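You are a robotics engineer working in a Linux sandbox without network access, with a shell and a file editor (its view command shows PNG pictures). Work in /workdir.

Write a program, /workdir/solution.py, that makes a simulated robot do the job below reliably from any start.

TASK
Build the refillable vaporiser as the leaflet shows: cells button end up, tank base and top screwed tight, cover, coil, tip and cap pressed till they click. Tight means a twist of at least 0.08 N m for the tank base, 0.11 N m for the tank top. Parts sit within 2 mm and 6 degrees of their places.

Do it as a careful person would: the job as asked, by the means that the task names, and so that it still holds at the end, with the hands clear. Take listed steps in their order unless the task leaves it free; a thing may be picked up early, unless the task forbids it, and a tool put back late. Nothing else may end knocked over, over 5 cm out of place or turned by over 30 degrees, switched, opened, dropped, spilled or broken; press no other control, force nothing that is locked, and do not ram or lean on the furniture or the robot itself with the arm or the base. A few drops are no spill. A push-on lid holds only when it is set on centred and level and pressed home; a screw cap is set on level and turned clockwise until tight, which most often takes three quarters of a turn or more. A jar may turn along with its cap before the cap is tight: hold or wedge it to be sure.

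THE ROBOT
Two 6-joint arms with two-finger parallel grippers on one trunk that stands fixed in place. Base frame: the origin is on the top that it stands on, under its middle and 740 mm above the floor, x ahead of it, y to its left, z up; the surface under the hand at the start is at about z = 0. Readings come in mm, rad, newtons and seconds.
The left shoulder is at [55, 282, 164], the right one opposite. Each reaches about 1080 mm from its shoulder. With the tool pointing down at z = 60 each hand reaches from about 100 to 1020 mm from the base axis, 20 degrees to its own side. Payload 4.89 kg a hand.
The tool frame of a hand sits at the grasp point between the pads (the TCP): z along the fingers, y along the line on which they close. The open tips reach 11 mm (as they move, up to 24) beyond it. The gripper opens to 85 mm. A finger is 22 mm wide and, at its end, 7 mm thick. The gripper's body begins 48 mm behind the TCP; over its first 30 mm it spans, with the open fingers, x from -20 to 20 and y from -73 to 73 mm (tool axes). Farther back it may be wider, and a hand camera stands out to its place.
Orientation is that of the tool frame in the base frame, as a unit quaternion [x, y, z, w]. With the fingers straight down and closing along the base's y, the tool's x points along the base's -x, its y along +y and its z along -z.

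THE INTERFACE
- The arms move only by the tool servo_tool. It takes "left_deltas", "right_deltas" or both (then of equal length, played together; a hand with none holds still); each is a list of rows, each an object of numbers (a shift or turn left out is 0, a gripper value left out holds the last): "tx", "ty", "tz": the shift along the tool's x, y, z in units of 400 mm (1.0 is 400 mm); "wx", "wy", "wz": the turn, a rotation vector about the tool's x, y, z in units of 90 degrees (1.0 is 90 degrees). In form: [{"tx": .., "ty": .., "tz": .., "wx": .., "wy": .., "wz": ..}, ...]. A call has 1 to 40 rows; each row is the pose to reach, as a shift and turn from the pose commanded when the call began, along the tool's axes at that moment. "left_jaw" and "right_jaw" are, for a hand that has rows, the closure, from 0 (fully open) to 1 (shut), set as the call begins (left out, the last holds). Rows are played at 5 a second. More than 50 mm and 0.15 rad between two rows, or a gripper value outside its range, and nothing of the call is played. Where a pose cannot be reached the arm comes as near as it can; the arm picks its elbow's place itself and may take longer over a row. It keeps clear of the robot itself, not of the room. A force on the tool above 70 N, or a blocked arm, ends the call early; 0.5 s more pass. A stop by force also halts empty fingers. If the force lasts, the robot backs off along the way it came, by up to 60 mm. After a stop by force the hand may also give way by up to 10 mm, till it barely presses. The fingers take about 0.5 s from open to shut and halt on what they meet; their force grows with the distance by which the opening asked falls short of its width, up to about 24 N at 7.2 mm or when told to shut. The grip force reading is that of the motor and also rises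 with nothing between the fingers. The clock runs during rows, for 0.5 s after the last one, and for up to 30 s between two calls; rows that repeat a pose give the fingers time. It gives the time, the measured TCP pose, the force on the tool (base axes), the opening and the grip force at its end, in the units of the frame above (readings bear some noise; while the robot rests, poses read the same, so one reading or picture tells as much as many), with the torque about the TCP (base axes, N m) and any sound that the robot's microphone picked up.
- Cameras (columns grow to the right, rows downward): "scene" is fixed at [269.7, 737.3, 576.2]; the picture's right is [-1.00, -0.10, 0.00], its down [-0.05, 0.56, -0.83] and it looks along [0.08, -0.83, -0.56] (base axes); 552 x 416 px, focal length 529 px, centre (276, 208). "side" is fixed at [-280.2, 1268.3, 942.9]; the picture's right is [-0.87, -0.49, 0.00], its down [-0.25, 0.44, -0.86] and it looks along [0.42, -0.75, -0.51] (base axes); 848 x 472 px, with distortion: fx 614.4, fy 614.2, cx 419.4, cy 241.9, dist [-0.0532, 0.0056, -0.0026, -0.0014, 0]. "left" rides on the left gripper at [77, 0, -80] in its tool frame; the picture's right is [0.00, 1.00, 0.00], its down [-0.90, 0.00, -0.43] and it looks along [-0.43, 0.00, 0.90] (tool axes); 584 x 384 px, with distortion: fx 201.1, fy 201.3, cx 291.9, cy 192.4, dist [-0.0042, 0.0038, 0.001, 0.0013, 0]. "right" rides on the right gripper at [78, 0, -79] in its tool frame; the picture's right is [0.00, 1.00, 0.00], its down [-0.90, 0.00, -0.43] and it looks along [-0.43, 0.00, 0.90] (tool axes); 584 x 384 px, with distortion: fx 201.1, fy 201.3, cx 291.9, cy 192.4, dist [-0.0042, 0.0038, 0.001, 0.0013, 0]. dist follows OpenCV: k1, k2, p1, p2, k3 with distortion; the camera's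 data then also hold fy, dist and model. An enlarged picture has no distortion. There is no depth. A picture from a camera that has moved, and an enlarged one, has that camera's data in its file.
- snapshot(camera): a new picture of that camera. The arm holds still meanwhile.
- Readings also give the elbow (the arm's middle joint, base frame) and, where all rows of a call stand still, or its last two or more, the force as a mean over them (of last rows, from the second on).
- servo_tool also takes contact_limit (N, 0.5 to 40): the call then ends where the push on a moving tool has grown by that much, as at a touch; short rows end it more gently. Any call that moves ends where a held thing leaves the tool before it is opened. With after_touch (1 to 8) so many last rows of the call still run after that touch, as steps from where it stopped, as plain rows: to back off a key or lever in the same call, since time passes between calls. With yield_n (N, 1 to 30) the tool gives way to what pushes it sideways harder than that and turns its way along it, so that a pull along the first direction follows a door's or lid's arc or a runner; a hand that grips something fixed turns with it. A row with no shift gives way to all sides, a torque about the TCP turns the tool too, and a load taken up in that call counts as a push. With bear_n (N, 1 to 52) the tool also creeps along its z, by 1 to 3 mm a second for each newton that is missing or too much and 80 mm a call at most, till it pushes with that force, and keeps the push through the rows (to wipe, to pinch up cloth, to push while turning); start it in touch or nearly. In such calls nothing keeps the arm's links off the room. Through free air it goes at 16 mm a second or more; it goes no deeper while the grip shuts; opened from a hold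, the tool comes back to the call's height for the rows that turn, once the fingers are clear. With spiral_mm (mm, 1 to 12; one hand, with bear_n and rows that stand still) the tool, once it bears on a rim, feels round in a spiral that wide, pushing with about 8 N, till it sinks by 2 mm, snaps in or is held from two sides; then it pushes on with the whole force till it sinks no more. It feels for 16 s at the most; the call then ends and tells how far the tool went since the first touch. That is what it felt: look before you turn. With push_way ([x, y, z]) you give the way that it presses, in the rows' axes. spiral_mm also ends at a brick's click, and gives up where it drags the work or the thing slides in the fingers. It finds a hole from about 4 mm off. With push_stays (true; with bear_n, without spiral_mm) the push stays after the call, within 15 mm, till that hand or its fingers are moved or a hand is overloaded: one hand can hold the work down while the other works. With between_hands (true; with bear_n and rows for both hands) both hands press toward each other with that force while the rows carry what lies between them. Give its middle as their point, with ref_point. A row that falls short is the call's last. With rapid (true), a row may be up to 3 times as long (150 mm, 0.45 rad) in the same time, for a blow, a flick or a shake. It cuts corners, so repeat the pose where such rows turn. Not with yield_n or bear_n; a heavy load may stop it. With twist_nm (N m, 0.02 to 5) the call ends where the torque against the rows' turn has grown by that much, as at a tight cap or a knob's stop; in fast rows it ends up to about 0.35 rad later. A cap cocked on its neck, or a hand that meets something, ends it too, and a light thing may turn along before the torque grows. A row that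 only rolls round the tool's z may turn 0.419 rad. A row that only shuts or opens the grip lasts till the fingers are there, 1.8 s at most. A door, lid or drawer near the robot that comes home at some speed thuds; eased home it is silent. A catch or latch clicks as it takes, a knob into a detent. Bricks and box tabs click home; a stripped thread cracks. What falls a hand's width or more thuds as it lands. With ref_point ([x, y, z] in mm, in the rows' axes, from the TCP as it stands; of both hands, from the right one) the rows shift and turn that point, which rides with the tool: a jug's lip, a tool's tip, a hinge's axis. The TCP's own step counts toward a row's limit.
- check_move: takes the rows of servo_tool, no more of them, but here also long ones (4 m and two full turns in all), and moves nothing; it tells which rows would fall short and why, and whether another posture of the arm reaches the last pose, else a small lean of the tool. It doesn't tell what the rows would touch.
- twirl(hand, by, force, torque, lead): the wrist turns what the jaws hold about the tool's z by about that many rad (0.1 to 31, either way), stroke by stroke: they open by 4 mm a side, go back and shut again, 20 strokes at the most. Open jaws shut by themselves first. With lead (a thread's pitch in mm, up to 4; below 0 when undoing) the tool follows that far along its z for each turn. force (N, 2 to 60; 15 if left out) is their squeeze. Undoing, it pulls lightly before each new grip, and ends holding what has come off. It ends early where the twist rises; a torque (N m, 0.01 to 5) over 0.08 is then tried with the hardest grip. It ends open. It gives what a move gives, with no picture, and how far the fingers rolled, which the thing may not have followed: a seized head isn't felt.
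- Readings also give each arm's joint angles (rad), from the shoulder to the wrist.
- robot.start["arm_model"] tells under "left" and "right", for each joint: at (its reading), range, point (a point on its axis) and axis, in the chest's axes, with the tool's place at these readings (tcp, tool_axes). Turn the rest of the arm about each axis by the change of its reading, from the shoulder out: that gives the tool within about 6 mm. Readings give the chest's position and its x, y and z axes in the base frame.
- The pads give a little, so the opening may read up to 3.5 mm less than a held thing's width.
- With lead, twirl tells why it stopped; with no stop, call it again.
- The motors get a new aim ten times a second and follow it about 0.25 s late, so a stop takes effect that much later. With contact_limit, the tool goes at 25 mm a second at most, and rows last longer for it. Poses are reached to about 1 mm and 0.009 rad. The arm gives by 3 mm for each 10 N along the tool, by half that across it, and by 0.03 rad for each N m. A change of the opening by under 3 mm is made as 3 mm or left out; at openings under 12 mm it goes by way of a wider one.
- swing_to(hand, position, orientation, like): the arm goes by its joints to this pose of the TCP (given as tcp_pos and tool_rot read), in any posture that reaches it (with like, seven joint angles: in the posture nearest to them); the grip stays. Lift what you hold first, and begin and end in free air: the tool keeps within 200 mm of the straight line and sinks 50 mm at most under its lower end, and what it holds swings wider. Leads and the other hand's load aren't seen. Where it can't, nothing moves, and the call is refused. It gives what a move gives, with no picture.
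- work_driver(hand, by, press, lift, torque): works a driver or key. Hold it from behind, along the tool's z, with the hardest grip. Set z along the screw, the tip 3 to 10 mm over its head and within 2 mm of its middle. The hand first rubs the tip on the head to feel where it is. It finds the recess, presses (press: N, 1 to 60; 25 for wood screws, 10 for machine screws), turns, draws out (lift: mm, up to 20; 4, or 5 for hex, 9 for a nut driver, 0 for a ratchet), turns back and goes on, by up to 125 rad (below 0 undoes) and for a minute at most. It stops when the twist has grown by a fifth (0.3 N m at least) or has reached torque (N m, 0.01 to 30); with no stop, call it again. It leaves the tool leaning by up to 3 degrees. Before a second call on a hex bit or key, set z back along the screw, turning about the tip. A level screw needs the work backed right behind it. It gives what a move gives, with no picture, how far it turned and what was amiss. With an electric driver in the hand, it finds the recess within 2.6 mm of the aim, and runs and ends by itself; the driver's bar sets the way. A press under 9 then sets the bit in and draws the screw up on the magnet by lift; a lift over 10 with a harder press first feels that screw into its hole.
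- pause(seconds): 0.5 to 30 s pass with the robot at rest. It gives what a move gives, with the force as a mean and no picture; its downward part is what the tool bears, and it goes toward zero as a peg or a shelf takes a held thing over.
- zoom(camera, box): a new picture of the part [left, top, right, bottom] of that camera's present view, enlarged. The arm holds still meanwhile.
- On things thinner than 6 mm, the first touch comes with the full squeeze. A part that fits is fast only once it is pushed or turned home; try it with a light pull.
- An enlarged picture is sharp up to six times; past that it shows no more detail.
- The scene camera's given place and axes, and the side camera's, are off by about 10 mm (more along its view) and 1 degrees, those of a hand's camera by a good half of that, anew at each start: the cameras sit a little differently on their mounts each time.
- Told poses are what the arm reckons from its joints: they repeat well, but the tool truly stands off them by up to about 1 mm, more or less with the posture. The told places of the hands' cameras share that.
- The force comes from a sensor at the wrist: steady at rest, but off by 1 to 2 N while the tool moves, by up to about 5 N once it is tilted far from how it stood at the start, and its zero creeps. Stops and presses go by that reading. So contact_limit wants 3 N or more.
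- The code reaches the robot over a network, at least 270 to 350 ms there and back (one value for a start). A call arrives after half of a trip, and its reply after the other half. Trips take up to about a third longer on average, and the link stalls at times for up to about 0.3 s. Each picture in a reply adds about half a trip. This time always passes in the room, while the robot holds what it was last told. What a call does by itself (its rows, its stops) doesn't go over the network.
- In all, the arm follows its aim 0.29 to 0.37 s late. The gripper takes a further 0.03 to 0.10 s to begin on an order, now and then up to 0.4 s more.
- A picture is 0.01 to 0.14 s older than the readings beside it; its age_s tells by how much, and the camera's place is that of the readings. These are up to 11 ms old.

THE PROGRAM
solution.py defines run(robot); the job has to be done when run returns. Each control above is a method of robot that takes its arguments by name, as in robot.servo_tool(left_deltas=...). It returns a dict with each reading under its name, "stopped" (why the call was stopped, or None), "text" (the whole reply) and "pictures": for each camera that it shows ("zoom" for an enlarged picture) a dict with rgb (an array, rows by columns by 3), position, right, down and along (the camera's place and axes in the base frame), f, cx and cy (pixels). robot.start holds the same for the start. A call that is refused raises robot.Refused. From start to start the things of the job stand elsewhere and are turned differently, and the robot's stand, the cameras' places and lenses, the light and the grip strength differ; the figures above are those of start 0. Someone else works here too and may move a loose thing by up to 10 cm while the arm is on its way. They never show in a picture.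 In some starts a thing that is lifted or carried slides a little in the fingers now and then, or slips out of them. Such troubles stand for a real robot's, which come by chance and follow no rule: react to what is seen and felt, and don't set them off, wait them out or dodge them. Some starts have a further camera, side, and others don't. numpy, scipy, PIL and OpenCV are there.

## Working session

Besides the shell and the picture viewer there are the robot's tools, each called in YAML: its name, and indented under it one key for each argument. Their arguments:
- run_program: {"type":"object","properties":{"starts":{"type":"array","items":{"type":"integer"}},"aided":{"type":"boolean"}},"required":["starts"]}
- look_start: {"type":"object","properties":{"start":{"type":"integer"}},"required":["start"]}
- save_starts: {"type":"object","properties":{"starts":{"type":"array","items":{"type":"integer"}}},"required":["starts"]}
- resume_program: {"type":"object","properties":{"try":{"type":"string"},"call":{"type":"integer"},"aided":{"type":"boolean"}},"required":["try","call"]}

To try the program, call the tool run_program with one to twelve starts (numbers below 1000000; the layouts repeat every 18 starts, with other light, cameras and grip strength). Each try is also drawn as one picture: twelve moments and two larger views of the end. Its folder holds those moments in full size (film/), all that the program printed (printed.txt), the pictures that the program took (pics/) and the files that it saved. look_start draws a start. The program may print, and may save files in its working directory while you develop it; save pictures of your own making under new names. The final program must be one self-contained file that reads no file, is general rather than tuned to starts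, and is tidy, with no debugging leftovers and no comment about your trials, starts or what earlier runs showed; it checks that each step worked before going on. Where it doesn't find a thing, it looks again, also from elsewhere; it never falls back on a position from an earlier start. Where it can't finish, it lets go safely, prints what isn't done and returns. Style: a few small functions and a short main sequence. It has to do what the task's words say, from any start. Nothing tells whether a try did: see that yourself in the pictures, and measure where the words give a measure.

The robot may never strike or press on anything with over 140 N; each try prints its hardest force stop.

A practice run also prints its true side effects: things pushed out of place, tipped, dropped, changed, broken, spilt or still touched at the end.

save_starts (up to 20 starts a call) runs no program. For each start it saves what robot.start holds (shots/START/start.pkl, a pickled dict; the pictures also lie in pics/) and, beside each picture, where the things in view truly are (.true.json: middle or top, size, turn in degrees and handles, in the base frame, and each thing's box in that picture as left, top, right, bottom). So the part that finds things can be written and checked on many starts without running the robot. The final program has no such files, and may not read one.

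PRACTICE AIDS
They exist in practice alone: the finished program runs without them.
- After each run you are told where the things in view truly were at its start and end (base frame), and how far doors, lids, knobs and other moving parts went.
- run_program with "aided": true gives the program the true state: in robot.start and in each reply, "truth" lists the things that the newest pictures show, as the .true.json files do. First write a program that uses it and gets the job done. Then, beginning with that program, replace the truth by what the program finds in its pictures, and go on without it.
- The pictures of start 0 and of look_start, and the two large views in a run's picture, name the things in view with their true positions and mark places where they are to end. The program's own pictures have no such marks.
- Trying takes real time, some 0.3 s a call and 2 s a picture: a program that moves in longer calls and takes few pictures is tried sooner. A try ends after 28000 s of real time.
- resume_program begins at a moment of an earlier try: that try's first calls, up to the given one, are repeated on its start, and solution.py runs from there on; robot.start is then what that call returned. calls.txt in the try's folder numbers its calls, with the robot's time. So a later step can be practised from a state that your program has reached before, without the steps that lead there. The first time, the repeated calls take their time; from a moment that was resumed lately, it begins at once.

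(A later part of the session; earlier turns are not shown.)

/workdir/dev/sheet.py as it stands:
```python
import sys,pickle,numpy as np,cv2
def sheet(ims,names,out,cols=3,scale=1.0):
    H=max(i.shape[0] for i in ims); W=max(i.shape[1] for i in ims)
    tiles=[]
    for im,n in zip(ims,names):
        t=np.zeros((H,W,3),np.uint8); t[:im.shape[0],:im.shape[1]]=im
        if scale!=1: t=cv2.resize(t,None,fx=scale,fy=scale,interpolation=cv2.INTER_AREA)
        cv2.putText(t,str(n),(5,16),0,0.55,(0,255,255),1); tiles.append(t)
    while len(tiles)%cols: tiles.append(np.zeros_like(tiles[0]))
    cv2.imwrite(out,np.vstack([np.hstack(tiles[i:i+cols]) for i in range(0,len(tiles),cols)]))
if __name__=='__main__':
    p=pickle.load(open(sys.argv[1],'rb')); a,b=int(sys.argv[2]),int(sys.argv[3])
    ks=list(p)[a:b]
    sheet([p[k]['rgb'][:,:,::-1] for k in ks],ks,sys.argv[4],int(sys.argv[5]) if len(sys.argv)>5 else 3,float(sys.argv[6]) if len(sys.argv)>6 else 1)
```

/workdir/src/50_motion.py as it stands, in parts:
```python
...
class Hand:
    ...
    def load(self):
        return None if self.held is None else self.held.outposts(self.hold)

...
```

```bash
cd /workdir; cat src/50_motion.py dev/lib.py dev/dbg.py dev/x4.py dev/c2.py
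```

```text
# -------------------------------------------------------------------- motion

GIVE = 0.3      # mm by which the arm gives along the tool for each newton
BOARD_SLOPE = 0.51
PARKED = vec(0, -0.35, 1.0, 0.65, np.pi / 2, 0)


class Bench:
    """What the arms have to keep clear of."""

    def __init__(self):
        self.right_wall, self.back_wall = -530.0, 630.0
        self.rows = np.arange(-800.0, 1000.0, 4.0)
        self.board_edge = np.full(len(self.rows), 380.0)     # for each row, where a leaning leaflet begins
        self.clutter = np.zeros((0, 3))
        self.level = 80.0       # till the bench is charted, anything may stand this high anywhere
        self.parts = []
        self.tint = None
        self.tree = None

    def rebuild(self, without=()):
        clouds = [carry(part.place, part.skin) for part in self.parts if part.place is not None and part not in without]
        self.tree = cKDTree(np.vstack([self.clutter, vec(0, 0, 0)] + clouds))

    def holds(self, spot):
        return self.right_wall < spot[1] and spot[0] < min(self.back_wall, np.interp(spot[1], self.rows, self.board_edge)) - 8

    def gap(self, spheres):
        """For each row of spheres, the least gap to the room and to the things on the bench, up to 40 mm."""
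        x, y, z, r = np.moveaxis(spheres, -1, 0)
        gap = np.minimum(y - self.right_wall, self.back_wall - x)
        edge = ndimage.minimum_filter1d(self.board_edge, 3)
        for aside in (0, -15, 15, -40, 40, -70, 70):
            ahead = np.interp(y + aside, self.rows, edge) - x
            board = np.maximum(0.89 * ahead + 0.45 * z, z - 270)
            gap = np.minimum(gap, np.hypot(np.maximum(board, 0), aside) + np.minimum(board, 0) * (aside == 0))
        low = z - r < 220
        gap[low] = np.minimum(gap[low], self.tree.query(spheres[low][:, :3], distance_upper_bound=120)[0])
        return np.minimum((gap - r).min(-1), 40)


class Hand:
    """An arm with its gripper and camera."""

    def __init__(self, robot, name, bench):
        self.robot, self.name, self.bench, self.side = robot, name, bench, 1 if name == "left" else -1
        self.mount, self.other = NOMINAL_MOUNT, None
        self.held = self.hold = None        # the part in the fingers, and its pose in the tool's frame
        self.read(robot.start)
        self.aim = self.tool                # the pose last commanded, from which rows count

    def read(self, reply):
        self.tool = pose(reply[self.name + "_tcp_pos"], Rotation.from_quat(reply[self.name + "_tool_rot"]).as_matrix())
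        self.force, self.torque = (vec(*reply[self.name + key]) for key in ("_contact_force", "_torque"))
        self.opening, self.grip_force = reply[self.name + "_gripper_width"], reply[self.name + "_gripper_force"]
        self.joints = joints_for(self.tool, self.side, limited=False)

    def rows(self, poses):
        steps = [inv(self.aim) @ T for T in poses]
        return [dict(zip(("tx", "ty", "tz", "wx", "wy", "wz"),
                         np.r_[S[:3, 3] / 400, rotation_vector(S[:3, :3]) / (np.pi / 2)].tolist())) for S in steps]

    def servo(self, poses, opening=None, **options):
        """Plays the poses, one a row. Returns the last reply."""
        if opening is not None:
            options[self.name + "_jaw"] = float(np.clip(1 - opening / 85, 0, 1))
        for first in range(0, len(poses), 40):
            batch = poses[first:first + 40]
            reply = self.robot.servo_tool(**{self.name + "_deltas": self.rows(batch)}, **options)
            self.read(reply)
            if reply["stopped"]:
                self.aim = self.tool
                break
            if "bear_n" in options:
                self.aim = self.tool @ pose((1 + GIVE * options["bear_n"]) * Z)
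                break
            off = norm(self.tool[:3, 3] - batch[-1][:3, 3])
            self.aim = between(batch[-1], self.tool, off / 3.5 + 1e-9)[0] if off < 2.5 else self.tool
        return reply

    def line(self, goal, step=30, **options):
        return self.servo(between(self.aim, goal, step) + [goal], **options)

    def jaws(self, opening):
        return self.servo([self.aim] * 2, opening)

    def pause(self, seconds=0.5):
        self.read(self.robot.pause(seconds=seconds))

    def picture(self, points=None, box=None):
        """An enlarged picture that holds the points, or the given part of the camera's view."""
        if box is None:
            seen = carry(inv(self.tool @ self.mount), points)
            pixels = vec(292, 192) + 201 * seen[:, :2] / np.maximum(seen[:, 2:], 1)
            size = vec(584, 384) * np.clip((np.ptp(pixels, axis=0) / (584, 384)).max(), 1 / 6, 1)
            corner = np.clip((pixels.min(0) + pixels.max(0) - size) / 2, 0, vec(584, 384) - size)
            box = np.r_[corner, corner + size]
        return View(self.robot.zoom(camera=self.name, box=[float(edge) for edge in box])["pictures"]["zoom"], self)

    def spheres(self, joints=None):
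        arm, tools = arm_spheres(self.joints if joints is None else joints, self.side)
        hand = np.vstack([hand_spheres(self.opening), pad_spheres(self.opening)])
        return np.hstack([arm, spheres_at(tools, hand)])[0]

    def gaps(self, joints, opening, load=None, touching=False, other=PARKED):
        """For rows of joint angles, the least gap to anything. Pads and load may be touching the bench top."""
        arm, tools = arm_spheres(joints, self.side)
        hand, tips = spheres_at(tools, hand_spheres(opening)), pad_spheres(opening)
        if load is not None:
            tips = np.vstack([tips, np.c_[load, np.full(len(load), 2.0)]])
        tips = spheres_at(tools, tips)
        moving = np.hstack([arm[:, 4:] + (0, 0, 0, 4), hand])
        everything = np.hstack([moving, tips])
        lowest = moving if touching else everything
        fixed = np.vstack([MAST, self.other.spheres(other)]) + (0, 0, 0, 6)
        return np.min([self.bench.gap(everything), (lowest[..., 2] - lowest[..., 3]).min(1) + 5 - self.bench.level,
                       gap_between(np.hstack([arm[:, 1:3], moving, tips[:, ::7]]), fixed),
                       gap_between(np.hstack([arm[:, 22:], hand, tips[:, ::7]]), arm[:, :10]) - 5,
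                       gap_between(hand[:, :1], arm[:, 14:25])], 0)

    def room(self, poses, opening, load=None):
        """The least gap at each of the tool's poses; far below zero where the arm doesn't reach."""
        joints = [joints_for(T, self.side) for T in poses]
        reached = np.array([j is not None for j in joints])
        gaps = np.full(len(poses), -999.0)
        if reached.any():
            gaps[reached] = self.gaps(vec(*[j for j in joints if j is not None]), opening, load, touching=True)
        return gaps

    def load(self):
        return None if self.held is None else self.held.outposts(self.hold)

    def route(self, goal, opening):
        """Joint angles that lead to the goal through free air, or None."""
        def gaps(way):
            return self.gaps(way, opening, self.load(), other=self.other.joints)

        def lifted(joints, height):
            tool = arm_spheres(joints, self.side)[1][0]
            low = carry(tool, np.vstack([pad_spheres(opening)[:, :3]] + [self.load()] * (self.held is not None)))[:, 2].min()
            higher = joints_for(shifted(tool, max(height - low, 0) * Z), self.side)
            return joints if higher is None else higher

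        def rated(stops):
            stops = [self.joints, *stops, goal]
            way = np.vstack([np.linspace(a, b, int(abs(b - a).max() / 0.025) + 2)[1:] for a, b in zip(stops, stops[1:])])
            needed = np.minimum(min(12, last, max(first, 3)), first + 0.4 * np.arange(len(way))) - 1.5
            if (gaps(way[::6]) < needed[::6]).any() or ((found := gaps(way)) < needed).any():
                return np.inf, way
            return len(way) + np.maximum(25 - found, 0).sum(), way
        first, last = gaps(vec(self.joints, goal))
        near = norm((arm_spheres(goal, self.side)[1][0] - self.tool)[:2, 3]) < 40
        chance = np.random.default_rng(0)
        plain = [[]] * int(near) + [[lifted(self.joints, z), lifted(goal, z)] for z in (95, 140, 190, 250, 320)]
        detours = ([lifted(self.joints, z), np.clip((self.joints + goal) / 2 + chance.normal(0, .4, 6), JOINT_LOW, JOINT_HIGH),
                    lifted(goal, z)] for z in chance.uniform(95, 330, 300))
        for ways in (plain, itertools.islice(detours, 30), detours) if last >= 0 else ():
            cost, way = min(map(rated, ways), key=lambda pair: pair[0])
            if cost < np.inf:
                return way
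        return None

    def swing(self, joints, opening=None):
        """Goes through free air to the joint angles, setting the jaws on the way."""
        self.bench.rebuild()
        way = None if joints is None else self.route(joints, max(self.opening, opening or 0))
        if way is None:
            raise Setback(f"the {self.name} arm finds no free way")
        dense, poses = arm_spheres(way, self.side)[1], [self.aim]
        for k, (T, after) in enumerate(zip(dense, dense[1:])):
            step = inv(poses[-1]) @ after
            longest = 25 if k < 4 or k > len(dense) - 6 else 45
            if norm(step[:3, 3]) > longest or norm(rotation_vector(step[:3, :3])) > 0.135:
                poses += between(poses[-1], T, 48, 0.145)
        reply = self.servo(poses[1:] + between(poses[-1], dense[-1], 48, 0.145) + [dense[-1]], opening)
        if reply["stopped"] or norm(self.tool[:3, 3] - dense[-1][:3, 3]) > 6:
            raise Setback(f"the {self.name} arm fell short: {reply['stopped']}")

    def park(self):
        if abs(self.joints - PARKED).max() > 0.05:
            self.swing(PARKED)

    def travel(self, goal, opening=None):
        self.other.park()
        self.swing(joints_for(goal, self.side), opening)

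    def viewpoint(self, point, axes, distance, slant=0.0):
        """The tool's pose for a look at a point, along a line that slants from the tool's z toward the fingers."""
        return pose(point - axes @ (self.mount[:3, 3] + distance * turn(-slant * Y) @ Z), axes)


import glob,pickle,sys
exec(''.join(open(f).read() for f in sorted(glob.glob('/workdir/src/*.py'))))
np.set_printoptions(precision=2, suppress=True, linewidth=200)
class FakeHand:
    def __init__(s,d): s.tool,s.mount,s.opening,s.name=d['tool'],d['mount'],d['opening'],d['hand']
def load(run):
    P=pickle.load(open(f'/workdir/runs/{run}/pics.pkl','rb')); V={}
    for k,d in P.items():
        v=View(d,FakeHand(d)); v.items=d.get('items'); v.key=k; V[int(k.split('_')[0])]=v
    return V
def overlay(view,items,scale=2):
    im=cv2.resize(view.rgb[:,:,::-1],None,fx=scale,fy=scale,interpolation=cv2.INTER_CUBIC)
    for pieces,T in items:
        for q in view.trace(pieces,inv(view.camera)@T)[1]:
            cv2.circle(im,tuple(np.round((q+.5)*scale-.5).astype(int).tolist()),1,(255,0,255),-1)
    return im
def profile(views,T,rmax,z0,z1,res=.1):
    """edge energy of circles (r,z) about T's axis: geometric mean over views"""
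    rs=np.arange(0,rmax,res); zs=np.arange(z0,z1,res); a=circle(90); out=[]
    for v in views:
        m=np.zeros((len(zs),len(rs)))
        for i,z in enumerate(zs):
            P=np.stack([rs[:,None]*np.cos(a),rs[:,None]*np.sin(a),np.full((len(rs),len(a)),z)],-1)
            px=v.project(carry(T,P)); n=unit(np.roll(px,-1,1)-np.roll(px,1,1))[...,::-1]*(1,-1)
            g=norm(v.colours(px+n*.7,1.0)-v.colours(px-n*.7,1.0),axis=-1); t=norm(v.colours(px+n[...,::-1]*(.7,-.7),1.0)-v.colours(px-n[...,::-1]*(.7,-.7),1.0),axis=-1)
            m[i]=(np.maximum(g-2*t,0)/(g+4)*v.shows(px)).mean(1)
        out.append(m)
    m=np.mean(out,0)
    pk=(m==ndimage.maximum_filter(m,7))&(m>.08)
    L=sorted([(round(zs[i],1),round(rs[j],1),round(m[i,j],2)) for i,j in zip(*np.nonzero(pk)) if rs[j]>1.5],key=lambda t:-t[2])[:24]
    return m,sorted(L)
class R0:
    start={}
for n in('left','right'):
    R0.start.update({n+'_tcp_pos':[400,0,300],n+'_tool_rot':[0,1,0,0],n+'_contact_force':[0,0,0],n+'_torque':[0,0,0],n+'_gripper_width':85,n+'_gripper_force':0})
def fake():
    b=Bench(); b.rebuild(); L,R=Hand(R0,'left',b),Hand(R0,'right',b); L.other,R.other=R,L; L.joints=R.joints=PARKED; return b,L,R
import json
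RUNS=sorted(glob.glob('/workdir/runs/019_*')+glob.glob('/workdir/runs/020_*'))
def dataset(k):
    b,L,R=fake(); run=RUNS[k]; P=pickle.load(open(run+'/pics.pkl','rb')); out={}
    for key,d in P.items():
        L.tool=d['tool']; L.opening=d['opening']; L.joints=joints_for(L.tool,1,False)
        v=View(d,L); v.key=key; out.setdefault(key.split('_')[1].split()[0],[]).append(v)
    T={}
    for t in json.load(open(run+'/truth.json')):
        if not any(norm(vec(*t['centre'])-u['centre'])<4 for u in T.get(t['name'],[])): T.setdefault(t['name'],[]).append(t)
    return b,L,R,out,T
TRUTH_NAME = {'body': 'vaporiser body', 'first cell': 'battery cell', 'second cell': 'battery cell', 'cover': 'cell cover', 'coil': 'heating coil', 'tube': 'tank tube'}
def truth_of(T,p): return T[TRUTH_NAME.get(p.name,p.name)][-1 if p.name=='second cell' else 0]
import pickle, time, re
np.set_printoptions(precision=2, suppress=True, linewidth=200)
PICS = {}
LOG = open('log.txt', 'w')
def log(*a): print(*a, file=LOG, flush=True)
def keep(name, view, items=()):
    im = view.rgb[:, :, ::-1].copy()
    for pieces, T in items:
        for q in view.trace(pieces, inv(view.camera) @ T)[1]:
            x, y = np.round(q).astype(int)
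            if 0 <= x < im.shape[1] and 0 <= y < im.shape[0]: im[y, x] = (255, 0, 255)
    cv2.imwrite(f'k{len(PICS):03d}_{name}.jpg'.replace(' ', '_'), im, [1, 92])
    PICS[f'{len(PICS)}_{name}'] = dict(rgb=view.rgb, f=view.focal, cx=view.centre[0] + .5, cy=view.centre[1] + .5, tool=view.tool, mount=view.hand.mount, opening=view.opening, hand=view.hand.name, items=[T for _, T in items])
def dump(): pickle.dump(PICS, open('pics.pkl', 'wb'))
def extra(reply):
    keys = r'^(t|left_|right_|chest)'
    return ' | '.join(l for l in reply['text'].split('\n') if not re.match(r'^(t:|left_|right_|chest|head pan|(left|right) joints allow)', l))
class Logged:
    def __init__(s, robot): s.r = robot; s.start = robot.start; s.Refused = robot.Refused; s.n = 0; s.truth = robot.start.get('truth'); s.loud = True
    def __getattr__(s, name):
        def call(**k):
            r = getattr(s.r, name)(**k); s.n += 1
            if r.get('truth'): s.truth = r['truth']
            if name in ('zoom', 'snapshot'): return r
            if name == 'check_move': log('   check', r['text']); return r
            h = k.get('hand') or ('left' if 'left_deltas' in k else 'right' if 'right_deltas' in k else s.h); s.h = h
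            opts = {a: (round(b, 3) if isinstance(b, float) else b) for a, b in k.items() if not a.endswith('deltas')}
            e = extra(r)
            if s.loud or e or set(opts) - {h + '_jaw'}:
                log(f"   #{s.n} t{r['t']} {h[0]} {name[:5]}{len(k.get(h + '_deltas', []))}", opts or '', 'p', r[h + '_tcp_pos'], 'F', r[h + '_contact_force'], 'T', r[h + '_torque'], 'w', r[h + '_gripper_width'], r[h + '_gripper_force'], e[:330])
            return r
        return call
def box_of(pieces, T, margin):
    P = carry(T, np.vstack([p.skin() for p in pieces]))
    return np.vstack([P[::7] + d for d in margin * np.vstack([np.eye(3), -np.eye(3)])])
STATIONS = [(400, 260, -90, 0), (260, 150, -90, -20), (200, -10, 0, -20), (350, -210, 50, -20), (400, -220, -175, 0), (310, -70, -175, -20)]
def go(robot):
    import json
    bench = Bench(); kit = {p.name: p for p in make_kit()}; bench.parts = list(kit.values())
    L, R = Hand(robot, 'left', bench), Hand(robot, 'right', bench); L.other, R.other = R, L
    robot.loud = False
    truth = {}
    def note():
        for t in robot.truth: truth[(t['name'], tuple(t['centre']))] = t
    note()
    for h in (L, R): h.line(shifted(h.tool, max(360 - h.tool[2, 3], 0) * Z))
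    for h in sorted((L, R), key=lambda h: -h.side * h.tool[1, 3]): h.park()
    for h in (L,):
        for k, (x, y, yaw, pitch) in enumerate(STATIONS):
            t0 = time.time()
            h.travel(pose((x, h.side * y, 250), heading(h.side * yaw * DEG, pitch * DEG)))
            for c in itertools.product((0, 292), (0, 192)):
                keep(f'survey {h.name}{k}', h.picture(box=(*c, c[0] + 292, c[1] + 192))); note()
        seal = [t for t in truth.values() if t['name'] == 'seal ring'][0]['centre']
        g = pose((seal[0], seal[1], 14)); pieces = kit['seal ring'].pieces + [kit['air ring'].pieces[0].raised(52 * Y)]
        chosen = []; roll = lambda T: joints_for(T, h.side)[5]
        for pitch, slant, distance in ((0, 0, 215), (0, 30, 215), (20, 25, 230)):
            poses = [h.viewpoint(g[:3, 3], heading(yaw, pitch * DEG), distance, slant * DEG) for yaw in circle(18)]
            free = sorted((T for T, gap in zip(poses, h.room(poses, 85)) if gap > 8), key=roll)
            chosen += free[len(free) // 6::len(free) // 3 + 1]
        for T in sorted(chosen, key=roll):
            h.travel(T); keep(f'cal6 {h.name}', h.picture(box_of(kit['seal ring'].pieces, g, 14))); keep(f'cal3 {h.name}', h.picture(box_of(pieces, g, 14)))
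    json.dump(list(truth.values()), open('truth.json', 'w'))
def run(robot):
    robot = Logged(robot)
    try: go(robot)
    finally: dump()
exec(open('/workdir/dev/lib.py').read())
import time
ims=[]
for k in map(int,sys.argv[1:]):
    b,L,R,V,T=dataset(k); L.mount=np.load(f'/workdir/dev/mount{k}.npy')[0]; S=V['survey']
    t0=time.time(); b.tint=table_tint(S); chart(b,S); a=T['air ring'][0]['centre']
    print(k,b.tint,b.back_wall-a[0],b.right_wall-a[1],len(b.clutter),round(time.time()-t0,1))
    im=np.full((460,700,3),255,np.uint8); P=lambda x,y:(int((640-y)/2),int((800-x)/2))
    for x,y,z in b.clutter: cv2.circle(im,P(x,y),1,cv2.applyColorMap(np.uint8([[z*2]]),cv2.COLORMAP_JET)[0,0].tolist(),-1)
    for y,x in zip(b.rows,b.board_edge): cv2.circle(im,P(min(x,900),y),1,(0,0,0),-1)
    cv2.rectangle(im,P(b.back_wall,640),P(-200,b.right_wall),(0,160,0),1)
    for t in T.get('leaflet',[]):
        c=vec(*t['centre']); Rz=turn(t['yaw']*DEG*Z); q=[P(*(c+Rz@vec(u*210,v*96.5,0))[:2]) for u,v in((1,1),(1,-1),(-1,-1),(-1,1))]; cv2.polylines(im,[np.array(q)],1,(0,0,255))
    for n,ts in T.items():
        for t in ts: cv2.putText(im,n.split()[-1][:4],P(*t['centre'][:2]),0,.35,(255,0,255))
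    ims.append(im)
cv2.imwrite('/workdir/pics/m.png',np.vstack([np.hstack(ims[i:i+2]) for i in range(0,len(ims),2)]))
```

```bash
cd /workdir; cat dev/tail_b.py; echo ------; cat layouts.py | head -30; python layouts.py | head -80
```

```text
MOUNT_L = np.array([[-0.00863278441908728, -0.9010968478056021, -0.43353194335363715, 73.76897002875317], [0.9999407044966815, -0.004901110770323684, -0.009724536179024718, 2.727346003607795], [0.00663796082044082, -0.4335901866832606, 0.901085727047167, -77.2404063479533], [0.0, 0.0, 0.0, 1.0]])
def spin(h, by, step=.1, **o):
    n = int(abs(by) / step + .5)
    return h.servo([h.aim @ pose((0, 0, 0), turn(Z * by * k / n)) for k in range(1, n + 1)], **o)
START = {'air ring': ((334, -79, 17.5), -90, 0), 'seal ring': ((334, -131, 15.8), -90, 0), 'tube': ((470, 67, 13), 0, 0), 'coil': ((300, 27, 6), -150, 90), 'tank top': ((574, -209, 12), 0, 0), 'drip tip': ((364, 141, 7.5), 58, 90), 'dust cap': ((274, -237, 7), 0, 0)}
def reseed(robot, body, done):
    bench = Bench(); kit = {p.name: p for p in make_kit()}; bench.parts = list(kit.values())
    for n, (c, yaw, tilt) in START.items():
        R = turn(yaw * DEG * Z) @ turn(tilt * DEG * Y); kit[n].place = pose(vec(*c) - R @ kit[n].middle, R)
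    kit['body'].place = pose((body[0], body[1], 0), turn(body[2] * DEG * Z))
    for n in done: kit[n].place = kit['body'].place @ pose(kit[n].seat)
    ax, ay = 334, -79
    boxes = [((ax - 20, ay - 85, 0), (ax + 20, ay + 35, 3)), ((ax + 40, ay - 110, 0), (ax + 80, ay + 60, 14)), ((ax + 30, ay + 255, 0), (ax + 68, ay + 360, 24)), ((ax + 30, ay + 450, 0), (ax + 70, ay + 600, 122))]
    bench.clutter = np.vstack([Block(*b).skin() for b in boxes])
    bench.right_wall, bench.back_wall = ay - 455, ax + 400
    bench.board_edge[:] = 2000; bench.board_edge[(bench.rows > -175) & (bench.rows < 900)] = 512
    L, R = Hand(robot, 'left', bench), Hand(robot, 'right', bench); L.other, R.other = R, L; L.mount = MOUNT_L
    return bench, kit, L, R
def settle(h, goal): h.servo([shifted(h.aim, (goal[:3, 3] - h.tool[:3, 3]) * .5)] * 2) if norm((goal - h.tool)[:2, 3]) > .8 else 0; print('   settle', goal[:3, 3] - h.tool[:3, 3])
def sideview(h, kit, done, yaw=-72):
    b = kit['body']; top = carry(b.place, vec(STACK, 0, 105))
    for y, pitch, sl in [(yaw + 80, 35, 35), (yaw, 15, 25)]:
        h.travel(h.viewpoint(top, heading(y * DEG, pitch * DEG), 200, sl * DEG), 85)
        keep('side', h.picture(top + vec((30, 30, 45), (-30, -30, -35), (30, -30, 45), (-30, 30, -35))), [(stack(kit, done), b.place)])
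def room(h, T, opening, load=None):
    j = joints_for(T, h.side)
    return -99 if j is None else h.gaps(j[None], opening, load, touching=True, other=h.other.spheres())[0]
def upend(h, p, robot, spot):
    p.place = measure(h, p.name, p.pieces, p.place, -60 * DEG, carry(p.place, p.middle)); a = p.place[:3, 2]
    h.bench.rebuild([p]); c = []
    for sign in (1, -1):
        yaw = yaw_of(-sign * a); pitch = (35 if sign > 0 else -55) * DEG; R = heading(yaw, pitch)
        corner = carry(p.place, Z * (p.height - 8)) * (1, 1, 0) + Z * (0.3)
        g = pose(corner - R @ vec(sign * 11, 0, fingertip(p.width)), R); c.append((room(h, g, p.width + 10), sign, pitch, g))
    print([x[:2] for x in c]); _, sign, pitch, g = max(c, key=lambda x: x[0])
    h.travel(shifted(g, Z * 45), p.width + 10)
    h.line(g, 10, contact_limit=5); h.jaws(p.width - 9)
    h.held, h.hold, p.place = p, inv(h.tool) @ p.place, None; h.hold[1, 3] = 0
    h.line(shifted(g, Z * 45), 12); inhand(h)
    c = []
    for yaw in circle(12):
        R2 = heading(yaw, pitch - sign * 90 * DEG); g2 = pose(spot - R2 @ h.hold[:3, 3], R2); c.append((room(h, g2, p.width + 10) - abs(yaw - yaw_of(g[:3, 1]) + np.pi / 2) * .1, g2))
    print([round(x[0]) for x in c]); g2 = max(c, key=lambda x: x[0])[1]
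    print('upright?', (g2 @ h.hold)[:3, 2], g2[:3, 3])
    h.travel(shifted(g2, Z * 25)); inhand(h)
    h.line(shifted(g2, Z * 4), 8); h.line(shifted(g2, -Z * 3), 1, contact_limit=3); report(h, g2, 'stand')
    h.jaws(p.width + 10); p.place = pose(carry(h.tool, h.hold[:3, 3]) * (1, 1, 0)); h.held = None
    h.line(shifted(h.tool, Z * 50), 12); tr(robot, h, p.place[:3, 3], TRUTH_NAME.get(p.name, p.name))
def push(h, g, forces):
    for f in forces:
        r = h.servo([h.aim] * 8, bear_n=f); report(h, g, f)
        if 'heard' in r['text']: break
    h.line(h.tool)
def tamp(h, kit, p, opening, forces):
    g = pose(carry(kit['body'].place, p.seat + Z * (p.height + fingertip(opening))), h.aim[:3, :3])
    h.line(shifted(g, 12 * Z), 15, opening=opening); h.line(shifted(g, -3 * Z), 2, contact_limit=4); report(h, g, 'tamp touch')
    push(h, g, forces); report(h, g, 'tamped'); h.line(shifted(g, 40 * Z))
def bestyaw(h, p):
    h.bench.rebuild([p]); c = [(min(room(h, pose(carry(p.place, Z * (p.grip + fingertip(p.width))), heading(y)), p.width + 12), room(h, h.viewpoint(carry(p.place, Z * p.height), heading(y), 150), 45)), y) for y in circle(24)]
    print([round(x[0]) for x in c]); return max(c, key=lambda x: x[0])[1]
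------
import json,glob,pickle,numpy as np
for s in range(18):
    th={}
    for c in ['scene','left','right','side']:
        try: d=json.load(open(f'shots/{s}/pics/000_{c}.true.json'))
        except: continue
        for t in d['things']:
            th[(t['name'],tuple(t['centre']))]=t
    st=pickle.load(open(f'shots/{s}/start.pkl','rb'))
    print('== start',s, st['left_tcp_pos'],st['right_tcp_pos'],list(st['pictures']), 'scene',st['pictures']['scene']['position'],st['pictures']['scene']['rgb'].shape,st['pictures']['left']['rgb'].shape,st['pictures']['left']['f'], st['chest position'])
    for k,t in sorted(th.items()):
        if t['name']=='dosing plunger': continue
        print('   ',t['name'],t['centre'],t['size'],t['yaw'],t['tilt'],t['foot_top_z'])
== start 0 [490.9, 271.7, 360.0] [461.8, -109.7, 374.4] ['scene', 'right', 'left', 'side'] scene [269.7 737.3 576.2] (416, 552, 3) (384, 584, 3) 201.1 [-0.0, 0.2, 164.1]
    air ring [334.0, -79.0, 17.0] [31.0, 31.0, 7.0] -89.0 1 [13.0, 21.0]
    battery cell [287.0, 39.0, 33.0] [18.0, 18.0, 65.0] -77.0 0 [0.0, 65.0]
    battery cell [327.0, 284.0, 33.0] [18.0, 18.0, 65.0] 132.0 0 [0.0, 65.0]
    cell cover [447.0, 291.0, 8.0] [51.0, 32.0, 16.0] -8.0 0 [0.0, 16.0]
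    drip tip [105.0, -83.0, 8.0] [15.0, 15.0, 22.0] 130.0 90 [0.0, 15.0]
    dust cap [233.0, -22.0, 7.0] [21.0, 21.0, 14.0] 60.0 0 [0.0, 14.0]
    heating coil [405.0, 29.0, 6.0] [12.0, 12.0, 27.0] -63.0 90 [0.0, 12.0]
    leaflet [618.0, 68.0, 133.0] [420.0, 193.0, 265.0] -94.0 0 [0.0, 265.0]
    seal ring [334.0, -131.0, 16.0] [29.0, 29.0, 4.0] -90.0 0 [14.0, 18.0]
    tank base [245.0, -107.0, 15.0] [30.0, 30.0, 30.0] 160.0 0 [0.0, 31.0]
    tank top [467.0, -205.0, 12.0] [30.0, 30.0, 24.0] 139.0 0 [0.0, 24.0]
    tank tube [252.0, 110.0, 13.0] [28.0, 28.0, 26.0] 132.0 0 [0.0, 26.0]
    vaporiser body [365.0, 113.0, 38.0] [84.0, 32.0, 76.0] 58.0 0 [0.0, 76.0]
== start 1 [622.2, 356.9, 279.2] [540.7, -149.1, 296.0] ['scene', 'right', 'left', 'side'] scene [ 84.3 770.3 673.8] (416, 552, 3) (384, 584, 3) 201.1 [0.0, 0.1, 164.0]
    air ring [334.0, -79.0, 17.0] [31.0, 31.0, 7.0] -90.0 0 [14.0, 21.0]
    battery cell [329.0, 11.0, 33.0] [18.0, 18.0, 65.0] 93.0 0 [0.0, 65.0]
    battery cell [425.0, 213.0, 33.0] [18.0, 18.0, 65.0] -91.0 0 [0.0, 65.0]
    cell cover [214.0, 199.0, 8.0] [51.0, 32.0, 16.0] -77.0 0 [0.0, 16.0]
    drip tip [234.0, 15.0, 8.0] [15.0, 15.0, 22.0] -9.0 90 [0.0, 15.0]
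    dust cap [269.0, -71.0, 7.0] [21.0, 21.0, 14.0] -162.0 0 [0.0, 14.0]
    heating coil [290.0, 100.0, 6.0] [12.0, 12.0, 27.0] 17.0 90 [0.0, 12.0]
    leaflet [594.0, 117.0, 133.0] [420.0, 193.0, 265.0] -86.0 0 [0.0, 265.0]
    seal ring [334.0, -131.0, 16.0] [29.0, 29.0, 4.0] -90.0 0 [14.0, 18.0]
    tank base [376.0, -287.0, 15.0] [30.0, 30.0, 30.0] -95.0 0 [0.0, 31.0]
    tank top [429.0, 10.0, 12.0] [30.0, 30.0, 24.0] -152.0 0 [0.0, 24.0]
    tank tube [470.0, -156.0, 13.0] [28.0, 28.0, 26.0] 4.0 0 [0.0, 26.0]
    vaporiser body [407.0, 107.0, 38.0] [84.0, 32.0, 76.0] 155.0 0 [0.0, 76.0]
== start 2 [621.3, 224.8, 276.0] [622.7, -333.9, 323.1] ['scene', 'right', 'left', 'side'] scene [239.3 672.4 665.6] (416, 552, 3) (384, 584, 3) 201.1 [0.1, 0.1, 163.9]
    air ring [334.0, -79.0, 17.0] [31.0, 31.0, 7.0] -90.0 0 [14.0, 21.0]
    battery cell [272.0, 200.0, 33.0] [18.0, 18.0, 65.0] 115.0 0 [0.0, 65.0]
    battery cell [408.0, 95.0, 33.0] [18.0, 18.0, 65.0] -95.0 0 [0.0, 65.0]
    cell cover [447.0, -12.0, 8.0] [51.0, 32.0, 16.0] 94.0 0 [0.0, 16.0]
    drip tip [364.0, 141.0, 8.0] [15.0, 15.0, 22.0] -123.0 90 [0.0, 15.0]
    dust cap [274.0, -237.0, 7.0] [21.0, 21.0, 14.0] 28.0 0 [0.0, 14.0]
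    heating coil [300.0, 27.0, 6.0] [12.0, 12.0, 27.0] -60.0 90 [0.0, 12.0]
    leaflet [614.0, 41.0, 133.0] [420.0, 193.0, 265.0] -89.0 0 [0.0, 265.0]
    seal ring [334.0, -131.0, 16.0] [29.0, 29.0, 4.0] -90.0 0 [14.0, 18.0]
    tank base [353.0, -220.0, 15.0] [30.0, 30.0, 30.0] -71.0 0 [0.0, 31.0]
    tank top [574.0, -209.0, 12.0] [30.0, 30.0, 24.0] -86.0 0 [0.0, 24.0]
    tank tube [470.0, 67.0, 13.0] [28.0, 28.0, 26.0] -39.0 0 [0.0, 26.0]
    vaporiser body [256.0, 112.0, 38.0] [84.0, 32.0, 76.0] -58.0 0 [0.0, 76.0]
== start 3 [642.8, 388.5, 328.1] [516.9, -217.5, 358.6] ['scene', 'right', 'left', 'side'] scene [-98.8   4.8 824.1] (416, 552, 3) (384, 584, 3) 201.1 [0.1, -0.1, 164.1]
    air ring [334.0, -179.0, 17.0] [31.0, 31.0, 7.0] -90.0 0 [14.0, 21.0]
    battery cell [371.0, -109.0, 33.0] [18.0, 18.0, 65.0] 137.0 0 [0.0, 65.0]
    battery cell [468.0, 135.0, 33.0] [18.0, 18.0, 65.0] 92.0 0 [0.0, 65.0]
    cell cover [289.0, 217.0, 8.0] [51.0, 32.0, 16.0] -134.0 0 [0.0, 16.0]
    drip tip [234.0, -217.0, 8.0] [15.0, 15.0, 22.0] 50.0 90 [0.0, 15.0]
    dust cap [285.0, -34.0, 7.0] [21.0, 21.0, 14.0] 38.0 0 [0.0, 14.0]
    heating coil [166.0, -203.0, 6.0] [12.0, 12.0, 27.0] 15.0 90 [0.0, 12.0]
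    leaflet [608.0, 565.0, 133.0] [420.0, 193.0, 265.0] -90.0 0 [0.0, 265.0]
    seal ring [334.0, -231.0, 16.0] [29.0, 29.0, 4.0] -90.0 0 [14.0, 18.0]
    tank base [304.0, 138.0, 15.0] [30.0, 30.0, 30.0] -164.0 0 [0.0, 31.0]
    tank top [479.0, 81.0, 12.0] [30.0, 30.0, 24.0] 163.0 0 [0.0, 24.0]
    tank tube [323.0, -371.0, 13.0] [28.0, 28.0, 26.0] -66.0 0 [0.0, 26.0]
    vaporiser body [365.0, -15.0, 38.0] [84.0, 32.0, 76.0] -148.0 0 [0.0, 76.0]
== start 4 [466.5, 84.3, 371.4] [587.8, -380.9, 354.2] ['scene', 'right', 'left', 'side'] scene [ -8.9 695.7 627.2] (416, 552, 3) (384, 584, 3) 201.1 [-0.2, -0.0, 164.0]
    air ring [284.0, -129.0, 17.0] [31.0, 31.0, 7.0] -90.0 0 [14.0, 21.0]
    battery cell [252.0, 212.0, 33.0] [18.0, 18.0, 65.0] 112.0 0 [0.0, 65.0]
    battery cell [278.0, 0.0, 33.0] [18.0, 18.0, 65.0] -154.0 0 [0.0, 65.0]
    cell cover [157.0, -4.0, 8.0] [51.0, 32.0, 16.0] -89.0 0 [0.0, 16.0]
    drip tip [232.0, -275.0, 8.0] [15.0, 15.0, 22.0] -100.0 90 [0.0, 15.0]
    dust cap [310.0, -72.0, 7.0] [21.0, 21.0, 14.0] -146.0 0 [0.0, 14.0]
    heating coil [315.0, -258.0, 6.0] [12.0, 12.0, 27.0] 74.0 90 [-1.0, 13.0]
    leaflet [549.0, 43.0, 133.0] [420.0, 193.0, 265.0] -89.0 0 [0.0, 265.0]
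    seal ring [284.0, -181.0, 16.0] [29.0, 29.0, 4.0] -90.0 0 [14.0, 18.0]
    tank base [183.0, -168.0, 15.0] [30.0, 30.0, 30.0] 97.0 0 [0.0, 31.0]
    tank top [224.0, -110.0, 12.0] [30.0, 30.0, 24.0] -159.0 0 [0.0, 24.0]
    tank tube [172.0, 215.0, 13.0] [28.0, 28.0, 26.0] -78.0 0 [0.0, 26.0]
    vaporiser body [351.0, 21.0, 38.0] [84.0, 32.0, 76.0] 108.0 0 [0.0, 76.0]
== start 5 [576.4, 400.5, 353.5] [555.8, -74.2, 334.2] ['scene', 'right', 'left', 'side'] scene [468.9 552.  986.2] (416, 552, 3) (384, 584, 3) 201.1 [-0.0, -0.0, 163.9]
    air ring [234.0, -179.0, 17.0] [31.0, 31.0, 7.0] -90.0 0 [14.0, 21.0]
    battery cell [180.0, 22.0, 33.0] [18.0, 18.0, 65.0] -130.0 0 [0.0, 65.0]
    battery cell [353.0, 190.0, 33.0] [18.0, 18.0, 65.0] -129.0 0 [0.0, 65.0]
    cell cover [320.0, -1.0, 8.0] [51.0, 32.0, 16.0] -95.0 0 [0.0, 16.0]
    drip tip [310.0, -88.0, 8.0] [15.0, 15.0, 22.0] -151.0 90 [0.0, 15.0]
    dust cap [134.0, -241.0, 7.0] [21.0, 21.0, 14.0] -64.0 0 [0.0, 14.0]
    heating coil [140.0, -28.0, 6.0] [12.0, 12.0, 27.0] 118.0 90 [0.0, 12.0]
    leaflet [508.0, 565.0, 133.0] [420.0, 193.0, 265.0] -90.0 0 [0.0, 265.0]
    leaflet [530.0, -51.0, 133.0] [420.0, 193.0, 265.0] -89.0 0 [0.0, 265.0]Traceback (most recent call last):
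  File "/workdir/layouts.py", line 13, in <module>
    print('   ',t['name'],t['centre'],t['size'],t['yaw'],t['tilt'],t['foot_top_z'])
    ~~~~~^^^^^^^^^^^^^^^^^^^^^^^^^^^^^^^^^^^^^^^^^^^^^^^^^^^^^^^^^^^^^^^^^^^^^^^^^^
BrokenPipeError: [Errno 32] Broken pipe
```

View /workdir/start0/pics/000_scene.png

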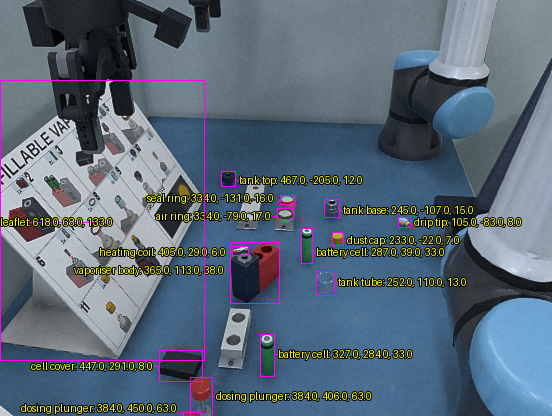

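```bash
cd /workdir; cat dev/mosaic.py dev/crops.py dev/ks.py; ls runs; cat runs/019_*18*/truth.json | python -c "
import json,sys
for t in json.load(sys.stdin): print({k:v for k,v in t.items() if k!='box'})"
```

```text
import sys,pickle,numpy as np,cv2
P=list(pickle.load(open(f'/workdir/runs/{sys.argv[1]}/pics.pkl','rb')).items())
S=[d['rgb'][:384,:584,::-1] for k,d in P if 'survey' in k]
M=[np.hstack([np.vstack(S[i:i+2]),np.vstack(S[i+2:i+4])]) for i in range(0,len(S),4)]
ids=[int(a) for a in sys.argv[3:]] or range(6); M=[M[i] for i in ids]
im=np.vstack([np.hstack(M[i:i+2]) for i in range(0,len(M),2)]) if len(M)>1 else M[0]
cv2.imwrite('/workdir/pics/m.png',cv2.resize(im,None,fx=float(sys.argv[2]),fy=float(sys.argv[2]),interpolation=cv2.INTER_AREA))
exec(open('/workdir/dev/lib.py').read())
from sheet import sheet
rows=[]
kit=[p for p in make_kit() if p.name not in('body','second cell')]
for k in map(int,sys.argv[1:]):
    b,L,R,V,T=dataset(k); L.mount=np.load(f'/workdir/dev/mount{k}.npy')[0]
    cols=[]
    for p in kit:
        c=vec(*truth_of(T,p)['centre']); vs=sorted([v for v in V['survey'] if ((q:=v.project(c))>20).all() and (q<v.size-20).all()],key=lambda v:norm(v.camera[:3,3]-c))[:2]
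        col=[cv2.resize(cv2.getRectSubPix(v.rgb[:,:,::-1].copy(),(64,64),tuple(v.project(c))),None,fx=2,fy=2,interpolation=cv2.INTER_CUBIC) for v in vs]
        cols.append(np.vstack(col+[np.zeros((128,128,3),np.uint8)]*(2-len(col))))
    rows.append(np.hstack(cols))
cv2.imwrite('/workdir/pics/m.png',np.vstack(rows))
import sys,glob,cv2
sys.path.insert(0,'/workdir/dev')
from sheet import sheet
d=sys.argv[1]; out=sys.argv[2]; cols=int(sys.argv[3]); scale=float(sys.argv[4]); ids=sys.argv[5:]
fs=[]
for i in ids:
    if '-' in i:
        a,b=map(int,i.split('-')); r=range(a,b+1)
    else: r=[int(i)]
    for k in r: fs+=sorted(glob.glob(f'{d}/k{k:03d}_*.jpg'))
sheet([cv2.imread(f) for f in fs],[f.split('/')[-1][1:-4] for f in fs],out,cols,scale)
002_start0
003_start0
004_start0
005_start15
005_start3
006_start2
007_start2
008_start2
009_start2
010_start2
011_start2
012_start2
013_start2
014_start2
015_start2
016_start2
017_start2
018_start18
018_start25
019_start18
019_start19
019_start20
019_start21
019_start22
019_start23
019_start24
019_start25
019_start26
020_start27
020_start28
020_start29
020_start30
020_start31
020_start32
020_start33
020_start34
020_start35
{'name': 'vaporiser body', 'centre': [365.0, 113.0, 38.0], 'size': [84.0, 32.0, 76.0], 'yaw': 58.0, 'tilt': 0, 'foot_top_z': [0.0, 76.0]}
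{'name': 'battery cell', 'centre': [327.0, 284.0, 33.0], 'size': [18.0, 18.0, 65.0], 'yaw': 132.0, 'tilt': 0, 'foot_top_z': [0.0, 65.0]}
{'name': 'battery cell', 'centre': [287.0, 39.0, 33.0], 'size': [18.0, 18.0, 65.0], 'yaw': -77.0, 'tilt': 0, 'foot_top_z': [0.0, 65.0]}
{'name': 'air ring', 'centre': [334.0, -79.0, 17.0], 'size': [31.0, 31.0, 7.0], 'yaw': -89.0, 'tilt': 1, 'foot_top_z': [13.0, 21.0]}
{'name': 'seal ring', 'centre': [334.0, -131.0, 16.0], 'size': [29.0, 29.0, 4.0], 'yaw': -90.0, 'tilt': 0, 'foot_top_z': [14.0, 18.0]}
{'name': 'tank tube', 'centre': [252.0, 110.0, 13.0], 'size': [28.0, 28.0, 26.0], 'yaw': 132.0, 'tilt': 0, 'foot_top_z': [0.0, 26.0]}
{'name': 'cell cover', 'centre': [447.0, 291.0, 8.0], 'size': [51.0, 32.0, 16.0], 'yaw': -8.0, 'tilt': 0, 'foot_top_z': [0.0, 16.0]}
{'name': 'tank base', 'centre': [245.0, -107.0, 15.0], 'size': [30.0, 30.0, 30.0], 'yaw': 160.0, 'tilt': 0, 'foot_top_z': [0.0, 31.0]}
{'name': 'heating coil', 'centre': [405.0, 29.0, 6.0], 'size': [12.0, 12.0, 27.0], 'yaw': -63.0, 'tilt': 90, 'foot_top_z': [0.0, 12.0]}
{'name': 'tank top', 'centre': [467.0, -205.0, 12.0], 'size': [30.0, 30.0, 24.0], 'yaw': 139.0, 'tilt': 0, 'foot_top_z': [0.0, 24.0]}
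{'name': 'drip tip', 'centre': [105.0, -83.0, 8.0], 'size': [15.0, 15.0, 22.0], 'yaw': 130.0, 'tilt': 90, 'foot_top_z': [0.0, 15.0]}
{'name': 'dust cap', 'centre': [233.0, -22.0, 7.0], 'size': [21.0, 21.0, 14.0], 'yaw': 60.0, 'tilt': 0, 'foot_top_z': [0.0, 14.0]}
{'name': 'dosing plunger', 'centre': [384.0, 406.0, 63.0], 'size': [22.0, 22.0, 114.0], 'yaw': -90.0, 'tilt': 0, 'foot_top_z': [6.0, 120.0]}
{'name': 'leaflet', 'centre': [618.0, 68.0, 133.0], 'size': [420.0, 193.0, 265.0], 'yaw': -94.0, 'tilt': 0, 'foot_top_z': [0.0, 265.0]}
{'name': 'dosing plunger', 'centre': [384.0, 450.0, 63.0], 'size': [22.0, 22.0, 114.0], 'yaw': -90.0, 'tilt': 0, 'foot_top_z': [6.0, 120.0]}
{'name': 'dosing plunger', 'centre': [384.0, 494.0, 63.0], 'size': [22.0, 22.0, 114.0], 'yaw': -90.0, 'tilt': 0, 'foot_top_z': [6.0, 120.0]}
{'name': 'thumb nut', 'centre': [294.0, 415.0, 9.0], 'size': [28.0, 28.0, 17.0], 'yaw': -90.0, 'tilt': 0, 'foot_top_z': [0.0, 17.0]}
```

```bash
cd /workdir; python dev/mosaic.py 020_start28 0.6
```

```text
(no output)
```

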